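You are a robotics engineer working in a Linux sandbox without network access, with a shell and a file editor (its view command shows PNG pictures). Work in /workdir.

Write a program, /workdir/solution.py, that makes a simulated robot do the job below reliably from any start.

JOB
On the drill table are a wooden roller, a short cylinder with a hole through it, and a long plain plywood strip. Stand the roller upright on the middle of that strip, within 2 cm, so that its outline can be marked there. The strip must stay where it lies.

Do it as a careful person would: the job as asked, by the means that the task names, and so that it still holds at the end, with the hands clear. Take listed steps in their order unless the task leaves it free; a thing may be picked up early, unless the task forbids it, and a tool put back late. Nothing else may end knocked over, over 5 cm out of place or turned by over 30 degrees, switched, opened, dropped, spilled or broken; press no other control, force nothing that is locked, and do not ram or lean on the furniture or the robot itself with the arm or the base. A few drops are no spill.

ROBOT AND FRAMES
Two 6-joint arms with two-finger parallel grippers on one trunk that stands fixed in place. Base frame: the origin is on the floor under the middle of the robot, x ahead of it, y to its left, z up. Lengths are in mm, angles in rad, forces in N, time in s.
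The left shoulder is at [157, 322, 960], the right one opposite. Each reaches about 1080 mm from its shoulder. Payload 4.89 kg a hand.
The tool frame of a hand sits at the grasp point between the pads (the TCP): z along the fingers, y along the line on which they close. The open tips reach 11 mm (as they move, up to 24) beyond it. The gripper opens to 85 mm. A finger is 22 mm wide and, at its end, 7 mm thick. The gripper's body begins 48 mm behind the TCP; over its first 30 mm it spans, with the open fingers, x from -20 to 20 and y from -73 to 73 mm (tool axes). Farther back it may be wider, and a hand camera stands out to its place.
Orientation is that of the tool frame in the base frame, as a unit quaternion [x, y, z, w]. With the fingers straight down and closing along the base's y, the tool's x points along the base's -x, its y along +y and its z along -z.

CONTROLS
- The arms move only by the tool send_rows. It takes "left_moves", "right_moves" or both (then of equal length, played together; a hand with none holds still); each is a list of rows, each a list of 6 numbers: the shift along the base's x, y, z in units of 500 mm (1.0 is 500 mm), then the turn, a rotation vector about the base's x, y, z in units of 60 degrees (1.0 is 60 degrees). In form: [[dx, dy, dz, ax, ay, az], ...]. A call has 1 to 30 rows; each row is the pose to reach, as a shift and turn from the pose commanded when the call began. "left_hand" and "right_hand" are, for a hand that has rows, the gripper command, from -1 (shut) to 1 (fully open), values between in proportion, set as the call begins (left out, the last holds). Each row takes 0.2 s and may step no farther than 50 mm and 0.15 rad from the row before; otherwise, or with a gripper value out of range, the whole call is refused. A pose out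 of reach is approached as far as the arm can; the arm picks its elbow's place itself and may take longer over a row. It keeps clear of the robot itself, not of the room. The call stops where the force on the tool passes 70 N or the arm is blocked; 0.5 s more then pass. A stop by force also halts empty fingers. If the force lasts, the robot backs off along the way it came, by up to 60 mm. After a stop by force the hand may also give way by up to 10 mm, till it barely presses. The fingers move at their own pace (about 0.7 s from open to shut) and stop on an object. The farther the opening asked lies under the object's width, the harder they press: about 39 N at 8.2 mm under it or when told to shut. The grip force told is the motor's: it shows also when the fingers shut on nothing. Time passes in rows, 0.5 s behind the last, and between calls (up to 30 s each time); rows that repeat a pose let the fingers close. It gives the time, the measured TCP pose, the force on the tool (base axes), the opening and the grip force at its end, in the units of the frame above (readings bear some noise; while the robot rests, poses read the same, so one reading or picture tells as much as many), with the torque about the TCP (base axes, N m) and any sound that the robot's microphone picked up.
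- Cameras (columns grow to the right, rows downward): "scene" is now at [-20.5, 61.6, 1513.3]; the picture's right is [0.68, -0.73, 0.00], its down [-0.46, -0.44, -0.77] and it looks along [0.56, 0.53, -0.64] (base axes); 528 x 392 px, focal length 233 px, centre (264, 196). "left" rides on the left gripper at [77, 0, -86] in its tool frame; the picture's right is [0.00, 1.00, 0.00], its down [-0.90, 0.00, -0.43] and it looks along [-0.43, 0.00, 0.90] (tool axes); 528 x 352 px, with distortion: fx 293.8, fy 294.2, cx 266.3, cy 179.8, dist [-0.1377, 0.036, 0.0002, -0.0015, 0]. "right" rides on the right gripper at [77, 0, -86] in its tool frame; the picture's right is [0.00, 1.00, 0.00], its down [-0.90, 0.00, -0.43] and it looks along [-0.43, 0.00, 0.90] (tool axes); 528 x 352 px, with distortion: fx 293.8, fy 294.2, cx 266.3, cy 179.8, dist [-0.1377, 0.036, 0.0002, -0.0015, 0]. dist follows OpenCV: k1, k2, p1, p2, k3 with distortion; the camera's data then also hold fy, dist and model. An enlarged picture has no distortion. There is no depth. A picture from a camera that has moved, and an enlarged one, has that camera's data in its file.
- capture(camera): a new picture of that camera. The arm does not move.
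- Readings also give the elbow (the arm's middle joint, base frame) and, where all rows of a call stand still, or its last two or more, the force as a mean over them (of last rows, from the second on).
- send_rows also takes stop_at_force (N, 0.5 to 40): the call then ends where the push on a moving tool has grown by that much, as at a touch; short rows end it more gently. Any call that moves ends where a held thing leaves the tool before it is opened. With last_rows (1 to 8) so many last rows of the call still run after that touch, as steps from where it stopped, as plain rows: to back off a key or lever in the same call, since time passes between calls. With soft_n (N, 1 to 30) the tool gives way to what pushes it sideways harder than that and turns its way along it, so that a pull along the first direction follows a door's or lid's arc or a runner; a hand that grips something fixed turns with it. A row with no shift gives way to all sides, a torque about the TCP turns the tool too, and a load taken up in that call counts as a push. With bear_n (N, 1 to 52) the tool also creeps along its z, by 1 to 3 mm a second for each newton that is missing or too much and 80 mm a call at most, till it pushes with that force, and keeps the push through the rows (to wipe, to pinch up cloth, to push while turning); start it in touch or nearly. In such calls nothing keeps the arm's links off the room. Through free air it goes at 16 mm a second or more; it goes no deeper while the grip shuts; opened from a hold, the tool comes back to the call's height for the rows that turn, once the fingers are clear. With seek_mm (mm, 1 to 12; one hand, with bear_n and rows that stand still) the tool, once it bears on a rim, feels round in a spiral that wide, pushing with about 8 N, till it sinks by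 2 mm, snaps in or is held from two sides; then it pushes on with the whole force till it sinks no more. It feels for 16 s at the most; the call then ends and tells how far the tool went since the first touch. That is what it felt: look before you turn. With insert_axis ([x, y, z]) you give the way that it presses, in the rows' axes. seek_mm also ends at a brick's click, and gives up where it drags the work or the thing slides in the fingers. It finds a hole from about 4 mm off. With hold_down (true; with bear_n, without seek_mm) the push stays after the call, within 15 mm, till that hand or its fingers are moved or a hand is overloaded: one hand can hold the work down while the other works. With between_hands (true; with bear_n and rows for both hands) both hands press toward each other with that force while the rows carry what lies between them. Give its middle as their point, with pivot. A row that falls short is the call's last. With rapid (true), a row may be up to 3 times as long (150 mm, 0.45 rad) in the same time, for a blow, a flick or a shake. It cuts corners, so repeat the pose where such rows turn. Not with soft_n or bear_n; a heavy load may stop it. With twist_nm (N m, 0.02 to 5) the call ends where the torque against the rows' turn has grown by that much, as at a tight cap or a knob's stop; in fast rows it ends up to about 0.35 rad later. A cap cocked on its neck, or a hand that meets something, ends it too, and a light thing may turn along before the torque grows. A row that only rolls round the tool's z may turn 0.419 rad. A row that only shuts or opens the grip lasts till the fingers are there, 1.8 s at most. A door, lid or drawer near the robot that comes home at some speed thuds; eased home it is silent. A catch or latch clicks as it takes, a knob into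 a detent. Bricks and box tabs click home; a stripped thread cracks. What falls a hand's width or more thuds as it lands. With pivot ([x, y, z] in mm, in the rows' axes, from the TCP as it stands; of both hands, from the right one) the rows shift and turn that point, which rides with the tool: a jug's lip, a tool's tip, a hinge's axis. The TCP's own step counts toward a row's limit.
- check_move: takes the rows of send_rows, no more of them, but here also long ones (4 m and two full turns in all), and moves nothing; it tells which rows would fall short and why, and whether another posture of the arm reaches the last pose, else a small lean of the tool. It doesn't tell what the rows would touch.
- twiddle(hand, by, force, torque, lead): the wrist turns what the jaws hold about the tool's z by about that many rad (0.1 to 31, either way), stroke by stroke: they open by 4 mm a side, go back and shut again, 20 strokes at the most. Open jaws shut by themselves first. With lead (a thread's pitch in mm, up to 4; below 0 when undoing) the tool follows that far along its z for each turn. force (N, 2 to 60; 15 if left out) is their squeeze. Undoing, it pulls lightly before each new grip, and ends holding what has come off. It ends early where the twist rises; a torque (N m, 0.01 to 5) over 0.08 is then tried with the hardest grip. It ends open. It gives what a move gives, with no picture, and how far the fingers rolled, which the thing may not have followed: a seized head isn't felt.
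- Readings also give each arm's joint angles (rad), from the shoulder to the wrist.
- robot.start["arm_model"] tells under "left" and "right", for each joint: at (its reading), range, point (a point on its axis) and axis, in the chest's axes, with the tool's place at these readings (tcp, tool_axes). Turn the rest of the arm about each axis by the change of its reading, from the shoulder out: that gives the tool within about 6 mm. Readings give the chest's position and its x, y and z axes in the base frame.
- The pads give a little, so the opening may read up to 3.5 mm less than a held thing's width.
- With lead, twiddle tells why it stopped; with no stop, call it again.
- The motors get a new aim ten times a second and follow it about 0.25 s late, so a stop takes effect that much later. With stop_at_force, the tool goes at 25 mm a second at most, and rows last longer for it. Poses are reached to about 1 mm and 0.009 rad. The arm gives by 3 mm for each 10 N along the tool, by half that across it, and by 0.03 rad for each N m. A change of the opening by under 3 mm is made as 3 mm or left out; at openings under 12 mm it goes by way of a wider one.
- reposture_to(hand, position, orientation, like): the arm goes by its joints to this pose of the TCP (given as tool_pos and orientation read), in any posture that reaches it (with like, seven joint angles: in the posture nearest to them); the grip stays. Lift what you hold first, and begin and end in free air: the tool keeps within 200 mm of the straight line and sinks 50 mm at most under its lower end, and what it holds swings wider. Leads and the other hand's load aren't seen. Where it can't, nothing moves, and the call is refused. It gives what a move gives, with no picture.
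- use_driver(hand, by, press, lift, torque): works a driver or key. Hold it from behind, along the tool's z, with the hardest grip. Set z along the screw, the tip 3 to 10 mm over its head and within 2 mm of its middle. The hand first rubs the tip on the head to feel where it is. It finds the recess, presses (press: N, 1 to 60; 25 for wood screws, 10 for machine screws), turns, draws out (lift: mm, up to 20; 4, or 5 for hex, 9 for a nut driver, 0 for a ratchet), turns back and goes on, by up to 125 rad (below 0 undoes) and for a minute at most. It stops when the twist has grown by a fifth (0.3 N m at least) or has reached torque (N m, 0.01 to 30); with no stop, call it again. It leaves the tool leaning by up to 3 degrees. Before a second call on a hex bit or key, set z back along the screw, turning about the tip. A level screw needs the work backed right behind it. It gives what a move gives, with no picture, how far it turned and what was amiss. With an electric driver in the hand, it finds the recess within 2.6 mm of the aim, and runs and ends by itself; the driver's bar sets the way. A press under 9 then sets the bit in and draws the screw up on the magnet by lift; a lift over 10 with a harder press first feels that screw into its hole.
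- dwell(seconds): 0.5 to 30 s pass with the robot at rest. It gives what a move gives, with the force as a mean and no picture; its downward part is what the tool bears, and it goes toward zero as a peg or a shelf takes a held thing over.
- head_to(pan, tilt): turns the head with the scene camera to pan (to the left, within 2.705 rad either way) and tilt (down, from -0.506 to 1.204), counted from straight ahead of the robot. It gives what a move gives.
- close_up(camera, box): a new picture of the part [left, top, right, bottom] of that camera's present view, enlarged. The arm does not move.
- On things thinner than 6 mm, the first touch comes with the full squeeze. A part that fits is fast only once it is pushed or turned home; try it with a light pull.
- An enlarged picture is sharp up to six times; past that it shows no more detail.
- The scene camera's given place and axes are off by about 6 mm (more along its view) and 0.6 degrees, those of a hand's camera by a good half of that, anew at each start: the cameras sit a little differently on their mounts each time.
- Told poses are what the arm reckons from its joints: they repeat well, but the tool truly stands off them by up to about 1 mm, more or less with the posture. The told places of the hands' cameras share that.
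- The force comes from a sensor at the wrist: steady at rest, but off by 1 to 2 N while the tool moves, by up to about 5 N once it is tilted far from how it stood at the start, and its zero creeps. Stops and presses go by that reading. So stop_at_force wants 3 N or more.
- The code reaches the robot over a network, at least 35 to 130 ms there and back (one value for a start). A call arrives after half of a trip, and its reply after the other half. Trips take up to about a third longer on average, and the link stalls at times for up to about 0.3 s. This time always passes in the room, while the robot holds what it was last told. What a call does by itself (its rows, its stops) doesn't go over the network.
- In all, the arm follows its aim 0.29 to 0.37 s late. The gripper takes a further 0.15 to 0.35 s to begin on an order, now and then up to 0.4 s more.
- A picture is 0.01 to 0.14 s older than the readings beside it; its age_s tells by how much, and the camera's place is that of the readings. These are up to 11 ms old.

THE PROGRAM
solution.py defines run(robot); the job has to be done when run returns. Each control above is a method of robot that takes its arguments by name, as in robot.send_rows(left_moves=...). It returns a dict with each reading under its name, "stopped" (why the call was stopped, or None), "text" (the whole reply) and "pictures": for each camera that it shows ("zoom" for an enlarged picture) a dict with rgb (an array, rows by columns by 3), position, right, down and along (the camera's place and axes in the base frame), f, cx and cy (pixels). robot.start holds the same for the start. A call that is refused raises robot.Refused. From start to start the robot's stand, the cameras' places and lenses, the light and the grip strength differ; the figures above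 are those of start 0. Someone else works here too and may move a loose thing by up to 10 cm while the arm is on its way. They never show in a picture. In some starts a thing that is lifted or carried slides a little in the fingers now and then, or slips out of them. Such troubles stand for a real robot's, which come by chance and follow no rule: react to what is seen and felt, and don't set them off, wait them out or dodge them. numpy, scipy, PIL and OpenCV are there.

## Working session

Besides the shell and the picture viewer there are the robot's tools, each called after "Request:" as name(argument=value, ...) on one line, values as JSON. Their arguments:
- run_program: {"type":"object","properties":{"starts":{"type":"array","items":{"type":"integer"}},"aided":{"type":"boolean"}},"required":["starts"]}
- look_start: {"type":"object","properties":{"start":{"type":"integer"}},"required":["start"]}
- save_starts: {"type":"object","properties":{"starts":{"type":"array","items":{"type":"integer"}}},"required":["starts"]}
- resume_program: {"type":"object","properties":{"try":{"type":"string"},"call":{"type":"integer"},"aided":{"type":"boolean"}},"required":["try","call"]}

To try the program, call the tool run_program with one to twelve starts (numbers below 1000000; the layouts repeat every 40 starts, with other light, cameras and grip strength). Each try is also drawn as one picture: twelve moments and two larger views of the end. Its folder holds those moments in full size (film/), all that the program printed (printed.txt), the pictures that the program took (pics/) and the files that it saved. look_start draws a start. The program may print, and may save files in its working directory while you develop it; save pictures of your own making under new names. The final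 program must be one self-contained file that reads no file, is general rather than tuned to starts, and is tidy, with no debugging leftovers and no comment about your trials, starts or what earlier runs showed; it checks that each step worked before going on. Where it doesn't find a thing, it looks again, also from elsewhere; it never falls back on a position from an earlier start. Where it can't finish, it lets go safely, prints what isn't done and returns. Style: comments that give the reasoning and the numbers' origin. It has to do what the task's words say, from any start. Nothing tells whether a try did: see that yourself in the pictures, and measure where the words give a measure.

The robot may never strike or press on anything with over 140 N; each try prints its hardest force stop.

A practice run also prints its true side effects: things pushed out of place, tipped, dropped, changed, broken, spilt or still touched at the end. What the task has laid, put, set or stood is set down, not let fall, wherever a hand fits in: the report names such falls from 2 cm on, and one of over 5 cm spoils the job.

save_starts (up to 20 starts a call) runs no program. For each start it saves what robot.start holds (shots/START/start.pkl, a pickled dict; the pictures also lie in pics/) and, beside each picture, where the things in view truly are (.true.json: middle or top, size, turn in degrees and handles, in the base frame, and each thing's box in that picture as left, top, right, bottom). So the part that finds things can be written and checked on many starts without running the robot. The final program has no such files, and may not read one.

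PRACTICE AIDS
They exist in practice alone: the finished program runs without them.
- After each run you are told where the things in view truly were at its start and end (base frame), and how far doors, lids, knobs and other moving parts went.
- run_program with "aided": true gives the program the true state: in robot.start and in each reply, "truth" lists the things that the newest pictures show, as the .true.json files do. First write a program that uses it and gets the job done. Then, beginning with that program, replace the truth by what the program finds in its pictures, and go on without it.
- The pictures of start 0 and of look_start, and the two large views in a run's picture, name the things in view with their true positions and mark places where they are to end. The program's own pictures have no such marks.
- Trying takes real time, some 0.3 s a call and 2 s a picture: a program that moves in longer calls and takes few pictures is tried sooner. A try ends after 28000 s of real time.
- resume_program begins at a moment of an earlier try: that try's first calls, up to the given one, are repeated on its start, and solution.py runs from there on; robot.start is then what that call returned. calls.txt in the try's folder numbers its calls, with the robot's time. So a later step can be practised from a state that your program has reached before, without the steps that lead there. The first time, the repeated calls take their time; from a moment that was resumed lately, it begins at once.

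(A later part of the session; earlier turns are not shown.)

```bash
cd /workdir; cat dev/wrap.py; cat dev/data.py; cat sheet.py; for s in 14 15 16 17; do echo == $s; cat runs/005_start$s/trace.txt | cut -c1-220; done
```

```text
# ======== practice-only wrapper: logs truth and pictures
import pickle as _pk, sys as _sys, time as _time
_run = run
class _Spy:
    def __init__(s, robot):
        s.r, s.start, s.Refused = robot, robot.start, robot.Refused
        s.T, s.log, s.last, s.tr = {}, [], robot.start, open('trace.txt', 'w')
        s.hand = 'left'
        s.note(robot.start, 'start')
    def where(s):
        f, names = _sys._getframe(), []
        while f:
            if f.f_code.co_filename.endswith('solution.py') and f.f_code.co_name not in ('where', 'call', 'run', 'do', '<module>', 'go', 'look', '<lambda>', '<listcomp>'): names.append(f.f_code.co_name)
            f = f.f_back
        return '/'.join(names[::-1])
    def note(s, r, tag):
        for t in r.get('truth', []): s.T[t['name']] = t
        for k, p in r['pictures'].items():
            s.log.append(dict(tag=tag, cam=k, pic=p, truth={n: s.T[n] for n in ('wooden roller', 'plywood strip') if n in s.T}, read={a: b for a, b in s.last.items() if a not in ('pictures', 'truth', 'text', 'arm_model')}))
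    def say(s, *a): print(*a, file=s.tr, flush=True)
    def __getattr__(s, name):
        def call(**kw):
            tag = s.where()
            if name == 'send_rows':
                s.hand = 'left' if 'left_moves' in kw else 'right'
                _fault(s, tag, kw)
            r = getattr(s.r, name)(**kw)
            if name == 'send_rows': s.last = r
            s.note(r, tag)
            if name == 'send_rows':
                h = s.hand; t = s.T.get('wooden roller', {})
                ins = Rotation.from_quat(r[h + '_orientation']).inv().apply(np.subtract(t.get('centre', [0, 0, 0]), r[h + '_tool_pos'])).round()
                s.say(tag, r['time'], (r['stopped'] or '')[:110], np.round(r[h + '_tool_pos']), 'w', r[h + '_width'], 'F', r[h + '_wrist_force'], '| ro', t.get('centre'), t.get('tilt'), 'in', ins if np.abs(ins).max() < 70 else '')
            return r
        return call
def _fault(s, tag, kw): pass
def _traced(name, spy):
    f = globals()[name]
    def g(*a, **k):
        r = f(*a, **k)
        with np.printoptions(precision=2, suppress=True, legacy='1.25'):
            import re
            spy.say('    ', name, re.sub(r'(\.\d\d)\d+', r'\1', re.sub(r'array|\s+', '', repr(r))))
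        return r
    globals()[name] = g
def run(robot):
    spy = _Spy(robot)
    for n in ('mount_error', 'standing_roller', 'lying_roller', 'roller_in_hand', 'measure_strip', 'strip_offset'): _traced(n, spy)
    try: _run(spy)
    finally: _pk.dump(spy.log, open('log2.pkl', 'wb'))
import pickle,glob,numpy as np
def logs(pat='runs/*/log.pkl'):
    for f in sorted(glob.glob('/workdir/'+pat)):
        yield f.split('/')[-2], pickle.load(open(f,'rb'))
import sys
from PIL import Image, ImageDraw
out=sys.argv[1]; cols=int(sys.argv[2]); sc=float(sys.argv[3]); fs=sys.argv[4:]
ims=[Image.open(f).convert('RGB') for f in fs]
w=int(max(i.width for i in ims)*sc); h=int(max(i.height for i in ims)*sc)
W=Image.new('RGB',(w*cols,h*((len(ims)+cols-1)//cols)))
for k,(i,f) in enumerate(zip(ims,fs)):
    j=i.resize((int(i.width*sc),int(i.height*sc)),Image.LANCZOS); ImageDraw.Draw(j).text((3,3),f[-32:],fill=(0,255,255))
    W.paste(j,(w*(k%cols),h*(k//cols)))
W.save(out)
== 14
     standing_roller (0.62,([742.26,-276.79,846.91]))
     standing_roller (0.62,([734.77,-274.54,853.58]))
draw_back 2.3  [ 403.  177. 1084.] w 85.3 F [-0.6, -0.1, 0.8] | ro [735.0, -269.0, 855.0] 0 in 
grip 3.3  [ 572. -434. 1081.] w 85.3 F [0.0, -0.1, 0.2] | ro [735.0, -269.0, 855.0] 0 in 
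first_survey/stereo/look_at 5.3  [ 564. -258. 1102.] w 85.3 F [-0.7, -1.1, -0.4] | ro [735.0, -269.0, 855.0] 0 in 
first_survey/stereo/look_at 7.0  [ 695. -271. 1147.] w 85.3 F [-0.4, 0.2, 0.0] | ro [735.0, -269.0, 855.0] 0 in 
     standing_roller (0.67,([738.64,-269.98,850.95]))
     standing_roller (0.67,([734.57,-269.85,857.94]))
     measure_strip (Strip(middle=([890.,-216.33,856.58]),heading=-0.20),True)
survey/stereo/look_at 9.7  [ 634. -163. 1106.] w 85.3 F [-0.8, -1.0, 0.0] | ro [735.0, -269.0, 855.0] 0 in 
survey/stereo/look_at 11.3  [ 763. -189. 1150.] w 85.3 F [-0.5, 0.0, -0.2] | ro [735.0, -269.0, 855.0] 0 in 
     measure_strip (Strip(middle=([889.77,-217.4,856.69]),heading=-0.20),True)
     standing_roller (0.63,([736.22,-268.53,856.76]))
pick_standing 14.8  [ 737. -270.  964.] w 85.3 F [0.1, 0.2, 0.2] | ro [735.0, -269.0, 855.0] 0 in 
     mount_error (([1.27,0.78,0.28]),0.62)
     measure_strip (Strip(middle=([889.11,-216.34,855.73]),heading=-0.20),True)
     standing_roller (0.61,([734.78,-268.78,853.38]))
pick_standing 16.4  [ 734. -269.  909.] w 85.3 F [-0.1, -0.3, 0.1] | ro [735.0, -269.0, 855.0] 0 in [-1.  0. 54.]
     mount_error (([1.31,0.9,-0.11]),0.67)
     measure_strip (Strip(middle=([889.14,-216.45,855.86]),heading=-0.20),True)
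     standing_roller (0.61,([734.62,-269.05,853.15]))
pick_standing 20.1  [ 735. -269.  857.] w 85.3 F [-0.3, -0.4, 0.5] | ro [735.0, -269.0, 855.0] 0 in [-0. -0.  2.]
pick_standing/grip 22.0  [ 735. -269.  857.] w 34.0 F [-0.4, -0.1, 0.5] | ro [735.0, -268.0, 855.0] 0 in [-0.  1.  2.]
carry 23.5  [ 735. -269.  904.] w 34.0 F [-0.1, -0.3, -0.6] | ro [735.0, -268.0, 903.0] 0 in [0. 1. 2.]
     roller_in_hand (0.52,Hold(centre=([-0.45,0.46,4.99]),lean=0.00))
carry 26.1  [ 788. -237.  906.] w 34.0 F [-0.7, -0.1, -0.3] | ro [789.0, -237.0, 904.0] 1 in [-1.  0.  2.]
     roller_in_hand (0.53,Hold(centre=([-0.23,0.13,4.96]),lean=0.01))
carry 28.6  [ 843. -207.  906.] w 34.0 F [-0.4, -0.2, -0.2] | ro [844.0, -206.0, 904.0] 1 in [-1.  1.  2.]
     roller_in_hand (0.53,Hold(centre=([-0.35,0.06,5.21]),lean=0.01))
carry 31.9  [ 889. -217.  906.] w 34.0 F [-0.6, 0.0, -0.4] | ro [890.0, -216.0, 904.0] 1 in [-1.  1.  2.]
     roller_in_hand (0.55,Hold(centre=([-0.19,0.41,4.95]),lean=0.01))
     strip_offset -0.5
carry/set_down 33.4  [ 889. -217.  906.] w 34.0 F [0.0, 0.1, 0.1] | ro [890.0, -216.0, 904.0] 1 in [-1.  1.  2.]
carry/set_down/lower 37.7 stopped in row 19 (right hand): the force on the tool changed by as much as was asked; the commanded pose now  [ 889. -217.  890.] w 34.0 F [-0.4, 0.2, 0.7] | ro [890.0, -216.0, 888.0] 0 in [-1.
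     roller_in_hand (0.55,Hold(centre=([-0.56,0.47,5.41]),lean=0.01))
let_go/grip 40.0  [ 889. -217.  890.] w 85.3 F [-0.2, 0.2, 0.4] | ro [890.0, -216.0, 888.0] 0 in [-1.  1.  2.]
let_go/rise_to 41.8  [ 889. -216.  984.] w 85.3 F [-0.1, -0.1, -0.6] | ro [890.0, -216.0, 888.0] 0 in 
survey/stereo/look_at 44.4  [ 633. -163. 1105.] w 85.3 F [-0.5, -1.2, -0.2] | ro [890.0, -216.0, 888.0] 0 in 
survey/stereo/look_at 46.1  [ 762. -189. 1150.] w 85.3 F [-0.7, 0.0, -0.2] | ro [890.0, -216.0, 888.0] 0 in 
     measure_strip (Strip(middle=([889.07,-216.03,855.91]),heading=-0.20),True)
     standing_roller (0.68,([891.26,-216.89,883.53]))
== 15
     standing_roller (0.64,([666.42,347.,846.65]))
     standing_roller (0.65,([660.83,344.53,852.36]))
draw_back 2.8  [ 371. -137. 1076.] w 85.3 F [-0.1, 0.2, -0.7] | ro [660.0, 330.0, 855.0] 0 in 
grip 3.8  [ 375.  526. 1093.] w 85.3 F [0.0, -0.7, 0.2] | ro [660.0, 330.0, 855.0] 0 in 
first_survey/stereo/look_at 6.2  [ 494.  307. 1101.] w 85.3 F [-2.4, 1.7, 1.4] | ro [660.0, 330.0, 855.0] 0 in 
first_survey/stereo/look_at 7.9  [ 621.  335. 1146.] w 85.3 F [-0.9, -0.5, 0.3] | ro [660.0, 330.0, 855.0] 0 in 
     standing_roller (0.66,([655.72,330.51,854.77]))
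     standing_roller (0.66,([654.04,330.15,862.38]))
     measure_strip (Strip(middle=([730.26,478.04,855.38]),heading=0.57),True)
survey/stereo/look_at 11.1  [ 510.  338. 1104.] w 85.3 F [-1.2, 0.6, 2.3] | ro [660.0, 330.0, 855.0] 0 in 
survey/stereo/look_at 12.8  [ 620.  407. 1149.] w 85.3 F [0.2, -0.4, 0.2] | ro [660.0, 330.0, 855.0] 0 in 
     measure_strip (Strip(middle=([729.22,476.05,855.54]),heading=0.57),True)
     standing_roller (0.69,([653.74,330.14,861.78]))
pick_standing 16.2  [656. 330. 965.] w 85.3 F [0.1, -0.6, 0.9] | ro [660.0, 330.0, 855.0] 0 in 
     mount_error (([-1.02,-0.46,3.16]),0.55)
     measure_strip (Strip(middle=([728.42,476.61,855.26]),heading=0.57),True)
     standing_roller (0.69,([657.32,328.92,856.88]))
pick_standing 17.9  [657. 329. 912.] w 85.3 F [0.4, -1.4, 0.6] | ro [660.0, 330.0, 855.0] 0 in [-3. -0. 57.]
     mount_error (([-1.19,-0.05,3.36]),0.63)
     measure_strip (Strip(middle=([728.09,477.47,855.19]),heading=0.57),True)
     standing_roller (0.59,([658.37,329.48,854.25]))
pick_standing 21.9  [659. 329. 858.] w 85.3 F [0.2, -0.7, 1.4] | ro [660.0, 330.0, 855.0] 0 in [-1. -0.  3.]
pick_standing/grip 24.0  [659. 329. 858.] w 33.9 F [0.4, -0.5, 1.4] | ro [660.0, 330.0, 855.0] 0 in [-1. -0.  3.]
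carry 25.7  [659. 329. 904.] w 33.9 F [-0.5, 0.0, -0.4] | ro [660.0, 330.0, 901.0] 0 in [-1.  0.  3.]
     roller_in_hand (0.51,Hold(centre=([-0.7,0.36,5.8]),lean=0.01))
carry 28.3  [672. 390. 906.] w 33.9 F [-0.3, -0.9, -0.3] | ro [673.0, 391.0, 903.0] 1 in [-1. -0.  3.]
     roller_in_hand (0.53,Hold(centre=([-0.41,-0.13,5.65]),lean=0.01))
carry 30.9  [689. 452. 906.] w 33.9 F [0.4, -0.1, 0.2] | ro [690.0, 453.0, 903.0] 1 in [-1. -0.  3.]
     roller_in_hand (0.53,Hold(centre=([-1.07,-0.26,5.98]),lean=0.01))
carry 34.1  [726. 477. 906.] w 33.9 F [-0.8, -0.8, 0.1] | ro [728.0, 478.0, 903.0] 1 in [-2. -0.  3.]
     roller_in_hand (0.55,Hold(centre=([-0.77,0.03,5.74]),lean=0.01))
     strip_offset 2.0
carry/set_down 35.7  [729. 478. 906.] w 33.9 F [0.4, -1.3, 0.7] | ro [730.0, 479.0, 903.0] 1 in [-1.  1.  3.]
carry/set_down/lower 39.6 stopped in row 16 (left hand): the force on the tool changed by as much as was asked; the commanded pose now l [730. 478. 892.] w 33.9 F [0.3, -0.4, 1.7] | ro [731.0, 478.0, 888.0] 1 in [-1. -0.
     roller_in_hand (0.55,Hold(centre=([-0.76,0.11,5.67]),lean=0.01))
let_go/grip 41.9  [730. 478. 892.] w 85.3 F [0.4, -0.4, 1.1] | ro [731.0, 478.0, 888.0] 0 in [-1. -0.  4.]
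let_go/rise_to 43.8  [730. 478. 986.] w 85.3 F [0.4, -0.4, 0.8] | ro [731.0, 478.0, 888.0] 0 in 
survey/stereo/look_at 46.4  [ 508.  336. 1104.] w 85.3 F [-1.4, 1.0, 1.5] | ro [731.0, 478.0, 888.0] 0 in 
survey/stereo/look_at 48.1  [ 618.  407. 1148.] w 85.3 F [-0.2, 0.0, 0.8] | ro [731.0, 478.0, 888.0] 0 in 
     measure_strip (Strip(middle=([729.01,476.75,854.53]),heading=0.57),True)
     standing_roller (0.70,([729.2,478.85,884.77]))
== 16
     standing_roller (0.66,([765.79,-307.03,846.11]))
     standing_roller (0.70,([762.96,-305.9,848.48]))
draw_back 2.1  [ 354.  121. 1097.] w 85.1 F [0.3, -0.5, 0.7] | ro [771.0, -304.0, 855.0] 0 in 
grip 3.0  [ 485. -427. 1086.] w 85.1 F [0.0, -0.3, -0.1] | ro [771.0, -304.0, 855.0] 0 in 
first_survey/stereo/look_at 4.9  [ 593. -282. 1097.] w 85.1 F [-0.7, 0.8, -2.0] | ro [771.0, -304.0, 855.0] 0 in 
first_survey/stereo/look_at 6.6  [ 723. -301. 1142.] w 85.1 F [-0.5, 0.0, -1.1] | ro [771.0, -304.0, 855.0] 0 in 
     standing_roller (0.65,([772.53,-299.1,852.35]))
     standing_roller (0.70,([769.1,-299.61,857.04]))
     measure_strip (Strip(middle=([923.21,-244.66,859.28]),heading=-0.21),True)
survey/stereo/look_at 9.0  [ 668. -190. 1108.] w 85.1 F [0.2, 0.3, -2.0] | ro [771.0, -304.0, 855.0] 0 in 
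survey/stereo/look_at 10.6  [ 796. -217. 1152.] w 85.1 F [0.1, 0.8, -0.5] | ro [771.0, -304.0, 855.0] 0 in 
     measure_strip (Strip(middle=([924.54,-244.03,857.86]),heading=-0.21),True)
     standing_roller (0.69,([770.,-298.04,858.24]))
pick_standing 13.9  [ 771. -300.  963.] w 85.1 F [0.4, -0.2, -0.1] | ro [771.0, -304.0, 855.0] 0 in 
     mount_error (([-1.18,-2.02,1.99]),0.55)
     measure_strip (Strip(middle=([923.98,-246.57,858.15]),heading=-0.21),True)
     standing_roller (0.71,([769.71,-303.42,855.26]))
pick_standing 15.6  [ 770. -303.  910.] w 85.1 F [0.0, -0.5, -0.3] | ro [771.0, -304.0, 855.0] 0 in [-1. -1. 56.]
     mount_error (([-1.51,-1.87,1.8]),0.64)
     measure_strip (Strip(middle=([924.45,-246.77,858.14]),heading=-0.21),True)
     standing_roller (0.63,([770.3,-303.83,853.65]))
pick_standing 19.4  [ 770. -304.  857.] w 85.1 F [0.0, -0.2, 0.8] | ro [771.0, -304.0, 855.0] 0 in [-1. -0.  2.]
pick_standing/grip 21.2  [ 770. -304.  857.] w 34.0 F [-0.7, -0.7, -0.3] | ro [771.0, -304.0, 855.0] 0 in [-1. -0.  2.]
carry 23.0  [ 770. -304.  907.] w 34.0 F [-0.2, -0.3, -1.5] | ro [771.0, -304.0, 905.0] 1 in [-1.  0.  2.]
     roller_in_hand (0.55,Hold(centre=([-0.55,0.31,4.46]),lean=0.00))
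carry 25.4  [ 824. -270.  907.] w 34.0 F [-0.6, -0.9, -0.5] | ro [825.0, -270.0, 905.0] 1 in [-1.  1.  2.]
     roller_in_hand (0.56,Hold(centre=([-0.8,0.33,4.71]),lean=0.00))
carry 27.9  [ 878. -238.  908.] w 34.0 F [-0.8, -0.5, -1.0] | ro [878.0, -237.0, 906.0] 1 in [-0.  1.  2.]
     roller_in_hand (0.52,Hold(centre=([-0.29,0.03,4.58]),lean=0.00))
carry 31.0  [ 924. -247.  908.] w 34.0 F [-0.6, -0.4, -0.6] | ro [925.0, -246.0, 905.0] 1 in [-1.  1.  3.]
     roller_in_hand (0.56,Hold(centre=([-0.01,-0.19,4.36]),lean=0.00))
     strip_offset 0.0
carry/set_down 32.5  [ 925. -246.  908.] w 34.0 F [-0.4, -0.6, -0.7] | ro [926.0, -246.0, 905.0] 1 in [-1.  0.  3.]
carry/set_down/lower 36.9 stopped in row 19 (right hand): the force on the tool changed by as much as was asked; the commanded pose now  [ 925. -246.  891.] w 34.0 F [0.4, -0.4, 0.6] | ro [926.0, -246.0, 888.0] 1 in [-1.
     roller_in_hand (0.55,Hold(centre=([-0.21,-0.25,4.22]),lean=0.00))
let_go/grip 39.3  [ 925. -246.  890.] w 85.1 F [-0.1, -0.7, -0.2] | ro [926.0, -246.0, 888.0] 0 in [-1.  0.  3.]
let_go/rise_to 41.1  [ 925. -246.  986.] w 85.1 F [0.0, -0.1, -0.4] | ro [926.0, -246.0, 888.0] 0 in 
survey/stereo/look_at 43.7  [ 669. -192. 1108.] w 85.1 F [-0.2, 0.6, -1.9] | ro [926.0, -246.0, 888.0] 0 in 
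survey/stereo/look_at 45.3  [ 797. -219. 1151.] w 85.1 F [-0.7, -0.3, -0.1] | ro [926.0, -246.0, 888.0] 0 in 
     measure_strip (Strip(middle=([923.98,-246.26,858.05]),heading=-0.20),True)
     standing_roller (0.67,([929.19,-245.16,881.56]))
== 17
     standing_roller (0.64,([730.28,-265.38,843.67]))
     standing_roller (0.68,([726.37,-263.89,847.49]))
draw_back 1.9  [ 372.  139. 1117.] w 85.2 F [0.9, -0.2, 0.2] | ro [735.0, -269.0, 855.0] 0 in 
grip 2.8  [ 448. -433. 1078.] w 85.2 F [0.1, 0.1, -0.8] | ro [735.0, -269.0, 855.0] 0 in 
first_survey/stereo/look_at 4.9  [ 555. -250. 1096.] w 85.2 F [0.9, 0.2, -0.9] | ro [735.0, -269.0, 855.0] 0 in 
first_survey/stereo/look_at 6.6  [ 687. -260. 1141.] w 85.2 F [0.0, 0.0, -0.7] | ro [735.0, -269.0, 855.0] 0 in 
     standing_roller (0.67,([734.34,-272.07,859.08]))
     standing_roller (0.69,([735.62,-272.14,860.85]))
     measure_strip (Strip(middle=([891.28,-220.76,859.88]),heading=-0.20),True)
survey/stereo/look_at 9.1  [ 634. -169. 1109.] w 85.2 F [1.7, 0.8, -1.4] | ro [735.0, -269.0, 855.0] 0 in 
survey/stereo/look_at 10.7  [ 764. -194. 1152.] w 85.2 F [0.3, 0.4, -0.7] | ro [735.0, -269.0, 855.0] 0 in 
     measure_strip (Strip(middle=([890.45,-222.73,859.48]),heading=-0.20),True)
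     standing_roller (0.68,([735.65,-270.73,863.22]))
pick_standing 14.0  [ 737. -274.  966.] w 85.2 F [0.9, 0.1, 0.7] | ro [735.0, -269.0, 855.0] 0 in 
     mount_error (([1.91,2.88,5.24]),0.59)
     measure_strip (Strip(middle=([888.16,-217.25,857.13]),heading=-0.20),True)
     standing_roller (0.60,([735.,-268.53,853.83]))
pick_standing 15.6  [ 735. -269.  908.] w 85.2 F [0.0, 0.1, 0.5] | ro [735.0, -269.0, 855.0] 0 in [ 0. -0. 54.]
     mount_error (([2.1,2.82,5.44]),0.64)
     measure_strip (Strip(middle=([888.41,-216.89,856.62]),heading=-0.20),True)
     standing_roller (0.63,([734.65,-268.55,853.66]))
pick_standing 19.1  [ 734. -268.  858.] w 85.2 F [0.3, -0.1, 0.6] | ro [735.0, -269.0, 855.0] 0 in [-1. -1.  3.]
pick_standing/grip 20.9  [ 734. -268.  858.] w 34.0 F [0.7, -0.2, 0.4] | ro [735.0, -268.0, 855.0] 0 in [-0.  0.  3.]
carry 22.4  [ 735. -268.  906.] w 34.0 F [0.4, 0.4, -0.7] | ro [735.0, -268.0, 903.0] 0 in [-0.  0.  3.]
     roller_in_hand (0.49,Hold(centre=([-0.75,0.23,5.66]),lean=0.01))
carry 24.8  [ 788. -238.  908.] w 34.0 F [0.0, 0.4, -0.2] | ro [789.0, -238.0, 905.0] 1 in [-1. -0.  3.]
     roller_in_hand (0.50,Hold(centre=([-0.91,0.28,6.13]),lean=0.02))
carry 27.3  [ 841. -208.  907.] w 34.0 F [0.1, 0.4, -0.5] | ro [842.0, -208.0, 904.0] 1 in [-1.  0.  3.]
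     roller_in_hand (0.49,Hold(centre=([-0.84,-0.05,6.11]),lean=0.02))
carry 30.4  [ 887. -217.  907.] w 34.0 F [-0.2, 0.5, -0.8] | ro [888.0, -217.0, 905.0] 1 in [-0.  0.  2.]
     roller_in_hand (0.50,Hold(centre=([-1.11,0.01,6.48]),lean=0.03))
     strip_offset -0.5
carry/set_down 31.8  [ 887. -216.  907.] w 34.0 F [-0.1, 0.3, -0.6] | ro [888.0, -216.0, 905.0] 1 in [-1.  0.  2.]
carry/set_down/lower 36.0 stopped in row 18 (right hand): the force on the tool changed by as much as was asked; the commanded pose now  [ 887. -216.  891.] w 34.0 F [0.9, 0.4, 0.4] | ro [888.0, -216.0, 888.0] 2 in [-1. 
     roller_in_hand (0.50,Hold(centre=([-0.89,0.01,5.69]),lean=0.02))
let_go/grip 38.2  [ 887. -216.  891.] w 85.2 F [0.5, 0.2, -0.1] | ro [889.0, -217.0, 888.0] 0 in [-2. -1.  3.]
let_go/rise_to 39.9  [ 887. -216.  986.] w 85.2 F [0.0, 0.1, -0.5] | ro [889.0, -217.0, 888.0] 0 in 
survey/stereo/look_at 42.4  [ 632. -163. 1104.] w 85.2 F [1.3, -0.5, -1.7] | ro [889.0, -217.0, 888.0] 0 in 
survey/stereo/look_at 44.1  [ 761. -190. 1151.] w 85.2 F [0.2, 0.7, -1.1] | ro [889.0, -217.0, 888.0] 0 in 
     measure_strip (Strip(middle=([887.68,-217.35,856.75]),heading=-0.20),True)
     standing_roller (0.70,([888.29,-217.,885.92]))
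```

```bash
cd /workdir; sed -n 240,400p dev/main.py
```

```text
            if scores[i].max() > 0.1:
                centre = centres[i, scores[i].argmax()]
                ray = centre - view.pos
                # Steps of a pixel across the line of sight and of 3 % along it.
                frame = np.vstack([np.cross(ray, view.axes[:2]) / view.focal[0], 0.03 * ray])
                shift, score = climb(lambda s: outline_score(view, centre + s @ frame, UP, 1.0), np.zeros(3), np.ones(3))
                found.append((score, centre + shift @ frame))
    return max(found, key=lambda f: f[0])


def fit_roller(views, roller):
    """(score, Roller): a rough pose of a lying or leaning roller, refined in all five freedoms."""
    frame = np.linalg.svd(roller.axis[None])[2][1:]

    def score(p, blur):
        axes = unit(roller.axis + p[:, 3:] @ frame)
        return np.mean([outline_score(view, roller.centre + p[:, :3], axes, blur) for view in views], 0)

    pose, _ = climb(lambda p: score(p, 2.0), np.zeros(5), [3, 3, 5, 0.12, 0.12], rounds=6)
    pose, value = climb(lambda p: score(p, 1.0), pose, [1, 1, 2, 0.04, 0.04])
    return value, Roller(roller.centre + pose[:3], unit(roller.axis + pose[3:] @ frame))


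def lying_roller(views, around, table_z):
    """(score, Roller) of the likeliest lying roller: searched in the last view, then confirmed in them all."""
    view = views[-1]
    pixels = np.mgrid[10:view.size[0] - 10:4, 10:view.size[1] - 10:4].reshape(2, -1).T
    # It may lie on the table or on the boards and the strip, which rise up to 35 mm over it.
    heights = table_z + ROLLER_R + np.arange(-3, 42, 3.0)
    spots = view.on_plane(pixels, heights.mean())
    spots = spots[np.linalg.norm((spots - around)[:, :2], axis=1) < 300]
    if not len(spots):
        return 0.0, None
    yaws = np.arange(12) * np.pi / 12
    scores = np.array([outline_score(view, spots, level(yaw), 2.0) for yaw in yaws])
    found = []
    for row in peaks(np.c_[spots, yaws[scores.argmax(0)]], scores.max(0), [14, 14, 14, np.inf], 12):
        centres = view.pos + np.outer((heights - view.pos[2]) / (row[2] - view.pos[2]), row[:3] - view.pos)
        best = np.sum([outline_score(v, centres, level(row[3]), 2.0) for v in views], 0).argmax()
        found.append(fit_roller(views, Roller(centres[best], level(row[3]))))
    return max(found, key=lambda f: f[0])


def roller_in_hand(view):
    """(score, Hold). Between flat pads the roller can only slide along them and lean about the closing line."""
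    def score(p, blur):
        axes = np.c_[np.sin(p[:, 3]), np.zeros(len(p)), np.cos(p[:, 3])]
        spine = p[:, None, :3] + axes[:, None] * np.linspace(-0.5, 0.5, 13)[:, None] * ROLLER_H
        on_pads = ((np.abs(spine[..., 0]) < 13) & (np.abs(spine[..., 2] - 3) < 23)).any(1)
        return outline_score(view, view.tcp + view.turn.apply(p[:, :3]), view.turn.apply(axes), blur) - ~on_pads

    grid = np.mgrid[-30:30.1:2, 0:1, -15:55.1:2.5, -1.5:1.65:0.1].reshape(4, -1).T
    fits = [climb(lambda p: score(p, 1.5), start, [1.5, 0.7, 1.5, 0.05])
            for start in peaks(grid, score(grid, 2.5), [8, 8, 8, 0.25], 5)]
    pose, value = max(fits, key=lambda f: f[1])
    return value, Hold(pose[:3], wrap(pose[3], np.pi))


# ---------------------------------------------------------------- the strip

def long_directions(view, around):
    """The three commonest directions of long level edges near a point."""
    lines = cv2.createLineSegmentDetector().detect(np.clip((view.light - 3) * 95, 0, 255).astype(np.uint8))[0]
    if lines is None:
        return []
    ends = view.on_plane(lines, around[2]).reshape(-1, 2, 3)
    step = ends[:, 1] - ends[:, 0]
    angle, length = bearing(step.T), np.linalg.norm(step, axis=1)
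    weight = np.minimum(length, 300) ** 2 * (length > 60) * (np.linalg.norm(ends.mean(1) - around, axis=1) < 400)
    off = wrap(angle[None] - angle[:, None], np.pi)
    found = []
    while weight.any() and len(found) < 3:
        votes = (np.abs(off) < 0.02) * weight
        i = votes.sum(1).argmax()
        found.append(angle[i] + votes[i] @ off[i] / votes[i].sum())
        weight = weight * (np.abs(off[i]) > 0.05)
    return found


def search_strip(views, around, table_z):
    """The rough Strip, or None: a long bright band of its width, at the height where all views agree on it.

    Its top is lit from above and so brighter than its own front face and than what lies behind it.
    """
    width = 20      # grid steps across the strip
    u, v = np.arange(-550, 551, 10.0), np.arange(-250, 300, STRIP_W / width)
    best, strip = 0.5, None
    for angle in long_directions(views[-1], np.r_[around[:2], table_z]):
        heading = bearing(level(angle + np.pi / 2) * np.sign(level(angle + np.pi / 2) @ views[-1].axes[2]))
        across, along = level(heading), level(heading - np.pi / 2)
        for z in table_z + np.arange(0, 70, 3):
            grid = np.r_[around[:2], z] + v[:, None, None] * across + u[:, None] * along
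            rise = np.mean([view.step_up(grid, 2 * across) for view in views], 0)
            band = ndimage.uniform_filter1d(np.minimum(rise[:-width], -rise[width:]), int(STRIP_L / 10), 1, mode='constant')
            i, j = np.unravel_index(band.argmax(), band.shape)
            if band[i, j] > best:
                best, strip = band[i, j], Strip(grid[i + width // 2, j], heading)
    return strip


def measure_strip(views, strip):
    """(Strip, whole): its long edges fitted, its middle from both ends; whole tells that both ends were seen."""
    def sides(p):
        across, along = level(strip.heading + p[:, 2:]), level(strip.heading + p[:, 2:] - np.pi / 2)
        spine = (strip.middle + across * p[:, :1, None] + UP * p[:, 1:2, None]
                 + along * np.linspace(-0.42, 0.42, 40)[:, None] * STRIP_L)
        return np.mean([side * view.step_up(spine - side * across * STRIP_W / 2, 1.2 * across).mean(1)
                        for view in views for side in (1, -1)], 0)

    (shift, rise, turn), score = climb(sides, np.zeros(3), [3, 3, 0.005], rounds=10)
    middle, heading = strip.middle + level(strip.heading) * shift + UP * rise, strip.heading + turn
    across, along = level(heading), level(heading - np.pi / 2)
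    # An end is where the front edge stops and a step to darker runs across the top. That holds for a free end
    # as for one that butts on a block. Only the front half of the top is used, as things may overhang the back.
    u = np.arange(-0.8 * STRIP_L, 0.8 * STRIP_L)
    front = (middle - across * STRIP_W / 2 + u[:, None] * along)[None]
    top = front + np.arange(3, 16, 3)[:, None, None] * across
    edge = np.mean([view.step_up(front, 2.5 * across)[0] for view in views], 0)
    cut = np.mean([view.step_up(top, 3 * along).mean(0) for view in views], 0)
    run = np.cumsum(np.clip(edge, 0, 0.6) - 0.25) / 25
    gain = (cut - run)[:, None] + (run - cut)[None] - np.abs(u[None] - u[:, None] - STRIP_L) / 40
    i, j = np.unravel_index(gain.argmax(), gain.shape)
    whole = score > 0.6 and min(cut[i], -cut[j]) > 0.3 and abs(u[j] - u[i] - STRIP_L) < 16
    return Strip(middle + along * (u[i] + u[j]) / 2, heading), whole


def strip_offset(view, strip):
    """How far across the strip's front edge is from where it was measured, seen from close by; None if it is gone."""
    across, along = level(strip.heading), level(strip.heading - np.pi / 2)
    shifts = np.arange(-8, 8.1, 0.5)
    front = strip.middle + (shifts[:, None, None] - STRIP_W / 2) * across + np.arange(-110, 111, 5.0)[:, None] * along
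    rise = view.step_up(front, 0.8 * across).mean(1)
    return shifts[rise.argmax()] if rise.max() > 0.3 else None


# ---------------------------------------------------------------- the hand

class Hand:
    """One arm. Its attitude is steered by (heading, tilt, roll), so that a half turn has a definite way round."""

    def __init__(self, robot, name):
        self.robot, self.name, self.state = robot, name, robot.start
        self.base = np.add(robot.start['chest position'], robot.start['arm_model'][name]['point'][0])
        self.aim = np.array([bearing(self.turn.apply([-1, 0, 0])), 0.0, 0.0])
        self.mount, self.mount_score = np.zeros(3), 0.4

    def reading(self, what):
        return self.state[f'{self.name}_{what}']

    @property
    def tcp(self):
        return np.array(self.reading('tool_pos'), float)

    @property
    def turn(self):
        return Rotation.from_quat(self.reading('orientation'))

    @property
    def holding(self):
        return self.reading('finger_force') > 5 and self.reading('width') > ROLLER_R
```

```bash
cd /workdir; ls runs/005_start16 runs/005_start16/film runs/005_start16/pics; cat dev/vis.py | head -60; cat tab.py
```

```text
runs/005_start16:
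calls.txt
film
film.png
log2.pkl
pics
printed.txt
solution.py
trace.txt

runs/005_start16/film:
00_0s.png
01_5s.png
02_5s.png
03_11s.png
04_16s.png
05_21s.png
06_21s.png
07_28s.png
08_37s.png
09_44s.png
10_44s.png
11_45s.png

runs/005_start16/pics:
000_left.json
000_left.png
000_right.json
000_right.png
000_scene.json
000_scene.png
001_zoom.json
001_zoom.png
002_zoom.json
002_zoom.png
006_right.json
006_right.png
009_right.json
009_right.png
011_right.json
011_right.png
014_right.json
014_right.png
016_right.json
016_right.png
018_right.json
018_right.png
021_right.json
021_right.png
025_right.json
025_right.png
027_right.json
027_right.png
030_right.json
030_right.png
032_right.json
032_right.png
036_right.json
036_right.png
041_right.json
041_right.png
043_right.json
043_right.png
import cv2
import numpy as np
from scipy import ndimage

ROLLER_R, ROLLER_H, BORE_R = 17.5, 60.0, 5.0
STRIP_L, STRIP_W, STRIP_T = 533.0, 38.0, 15.0
BEVEL=0.8
PEN=0.8
SIDES=0.3
UP = np.array([0.0, 0.0, 1.0])


def unit(v):
    return v / np.maximum(np.linalg.norm(v, axis=-1, keepdims=True), 1e-9)


def level(angle):
    """Horizontal unit vector(s) at this angle from the base's x."""
    return np.stack([np.cos(angle), np.sin(angle), np.zeros_like(angle)], -1)


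class View:
    """One picture with its camera. Works on log colours, in which exposure and colour cast are mere offsets."""

    def __init__(self, pic):
        self.pos = np.asarray(pic['position'], float)
        self.axes = np.array([pic['right'], pic['down'], pic['along']], float)
        self.focal = np.array([pic['f'], pic.get('fy', pic['f'])], float)
        self.centre = np.array([pic['cx'], pic['cy']], float) - 0.5
        self.dist = np.asarray(pic['dist'], float) if pic.get('dist') is not None else np.zeros(5)
        red, green, blue = np.log(np.asarray(pic['rgb'], np.float32) + 20).transpose(2, 0, 1)
        self.light = (red + green + blue) / 3
        self.tones = np.dstack([self.light, 0.7 * (red - blue), 1.5 * (red - green)])
        self.size = np.array(self.light.shape[::-1])
        self._edges = {}

    def project(self, points):
        p = (points - self.pos) @ self.axes.T
        x, y = (p[..., i] / np.maximum(p[..., 2], 1.0) for i in (0, 1))
        k1, k2, p1, p2, k3 = self.dist
        r2 = np.minimum(x * x + y * y, 2.0)
        gain = 1 + r2 * (k1 + r2 * (k2 + r2 * k3))
        return np.stack([x * gain + 2 * p1 * x * y + p2 * (r2 + 2 * x * x),
                         y * gain + 2 * p2 * x * y + p1 * (r2 + 2 * y * y)], -1) * self.focal + self.centre

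    def rays(self, pixels):
        flat = ((np.reshape(pixels, (-1, 1, 2)) - self.centre) / self.focal).astype(float)
        xy = cv2.undistortPoints(flat, np.eye(3), self.dist).reshape(-1, 2)
        return unit(np.c_[xy, np.ones(len(xy))] @ self.axes)

    def on_plane(self, pixels, z):
        rays = self.rays(pixels)
        return self.pos + rays * ((z - self.pos[2]) / np.minimum(rays[:, 2], -0.05))[:, None]

    def inside(self, pixels, margin=1):
        return np.all((pixels >= margin) & (pixels <= self.size - 1 - margin), axis=-1)

    @staticmethod
    def sample(image, pixels):
        """Values at an (n, m, 2) array of pixels; 0 outside the picture."""
import pickle,json,sys,glob,os
import numpy as np
for s in sorted(int(x) for x in os.listdir('shots')):
    d=pickle.load(open(f'shots/{s}/start.pkl','rb'))
    t={x['name']:x for x in json.load(open(f'shots/{s}/pics/000_scene.true.json'))['things']}
    print(s,'L',d['left_tool_pos'],d['left_orientation'],'R',d['right_tool_pos'],d['right_orientation'],d['head pan, tilt'],d['chest position'])
    for n in ['wooden roller','plywood strip','support board']:
        if n in t: print('    ',n,t[n]['centre'],t[n]['size'],t[n]['yaw'],t[n]['tilt'],t[n]['foot_top_z'],t[n].get('box'))
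    print('    ',[(n,t[n]['centre']) for n in t if n not in ['wooden roller','plywood strip','support board']])
```

```bash
cd /workdir; sed -n 400,425p dev/main.py; cat runs/005_start16/printed.txt; cat runs/005_start16/calls.txt | head -50 | cut -c1-200
```

```text
    def go(self, tcp, aim=None, step=35.0, touch=None):
        """Move straight, by step mm a row (0.2 s). With touch (N), stop at that push. True if it got there."""
        aim = self.aim if aim is None else np.r_[aim, 0, 0][:3]
        start, slack = self.tcp, (self.turn * attitude(*self.aim).inv()).as_rotvec()
        swing = np.abs(aim - self.aim).sum() + np.linalg.norm(slack)
        share = np.linspace(0, 1, 2 + int(max(np.linalg.norm(tcp - start) / step, swing / 0.12)))
        places = start + np.outer(share, tcp - start)
        turns = [Rotation.from_rotvec(slack * (1 - s)) * attitude(*(self.aim + s * (aim - self.aim))) for s in share]
        self.aim = aim
        options = {} if touch is None else {'stop_at_force': touch}
        for first in range(0, len(share) - 1, 25):      # 25 rows of 0.12 rad stay under half a turn
            rows = [[*((places[i] - places[first]) / 500), *((turns[i] * turns[first].inv()).as_rotvec() * 3 / np.pi)]
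                    for i in range(first + 1, min(first + 26, len(share)))]
            self.state = self.robot.send_rows(**{self.name + '_moves': np.array(rows).tolist()}, **options)
            if self.state['stopped']:
                return False
        return np.linalg.norm(self.tcp - tcp) < 5 and (self.turn * turns[-1].inv()).magnitude() < 0.05

    def rise_to(self, z):
        if self.tcp[2] < z - 3:
            self.go(np.r_[self.tcp[:2], z], step=20)

    def grip(self, opening):
        """Set the opening (0 shuts with full force) and wait till the fingers are there or press on something."""
        for _ in range(3):
Done: the roller stands upright on the strip, 3 mm from its middle.
1 0.1 s close_up
2 0.3 s close_up
3 2.1 s send_rows
4 3.0 s send_rows
5 4.9 s send_rows
6 5.0 s capture
7 6.6 s send_rows
8 6.6 s capture
9 9.0 s send_rows
10 9.1 s capture
11 10.6 s send_rows
12 10.7 s capture
13 13.9 s send_rows
14 14.0 s capture
15 15.6 s send_rows
16 15.7 s capture
17 19.4 s send_rows
18 19.5 s capture
19 21.2 s send_rows
20 23.0 s send_rows
21 23.0 s capture
22 25.4 s send_rows
23 25.5 s capture
24 27.9 s send_rows
25 28.0 s capture
26 31.0 s send_rows
27 31.1 s capture
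28 32.5 s send_rows
29 36.9 s send_rows
30 36.9 s capture
31 39.3 s send_rows
32 41.1 s send_rows
33 43.7 s send_rows
34 43.7 s capture
35 45.3 s send_rows
36 45.4 s capture
```

View /workdir/runs/005_start16/film.png

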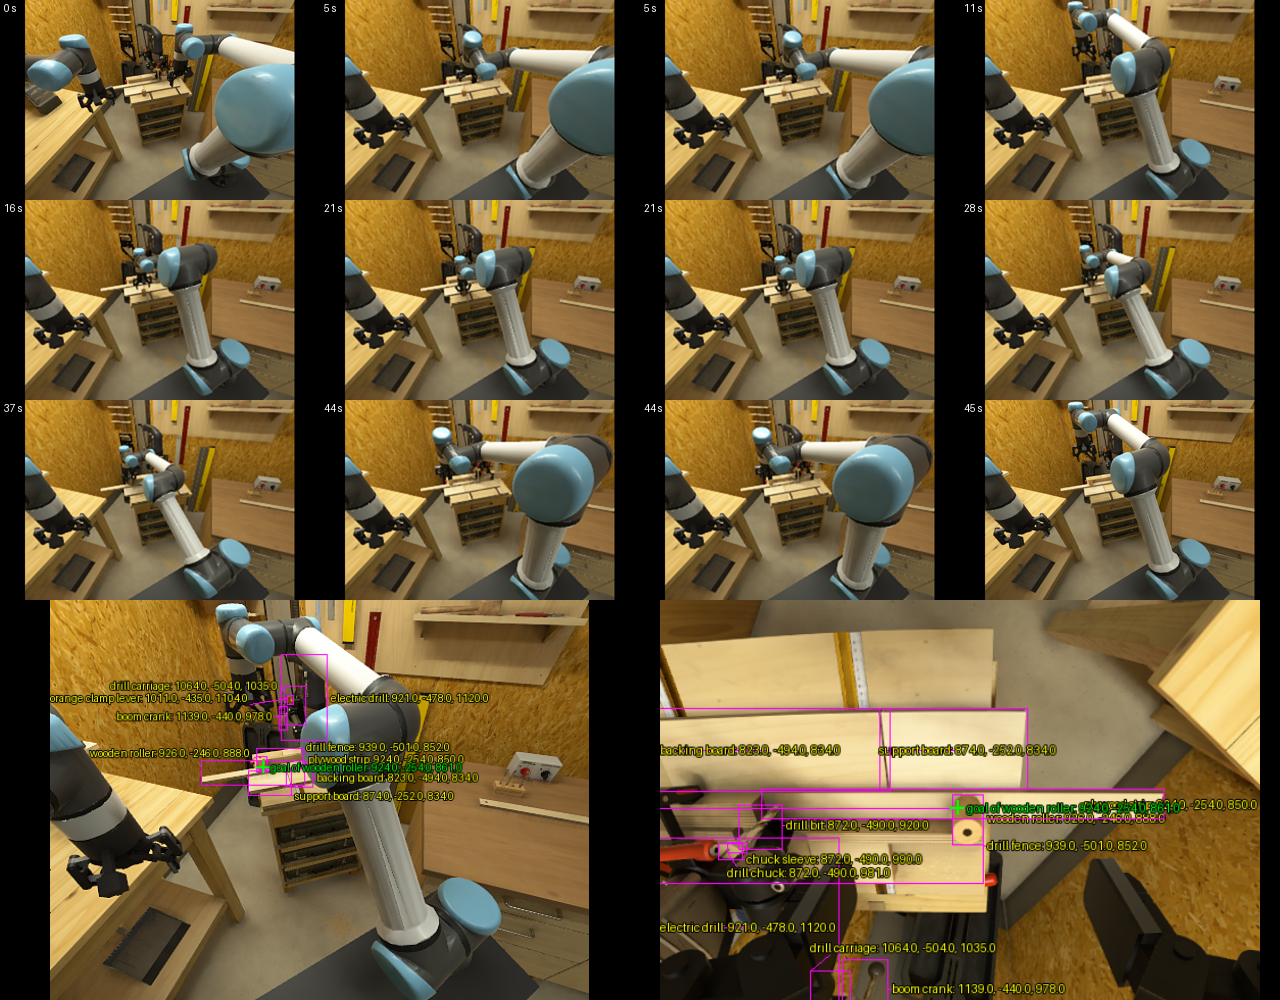

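```bash
cd /workdir; P=runs/005_start16/pics; python3 sheet.py /tmp/a.png 3 1.0 $P/009_right.png $P/011_right.png $P/014_right.png $P/016_right.png $P/018_right.png $P/021_right.png $P/030_right.png $P/032_right.png $P/036_right.png $P/041_right.png $P/043_right.png
```

```text
(no output)
```

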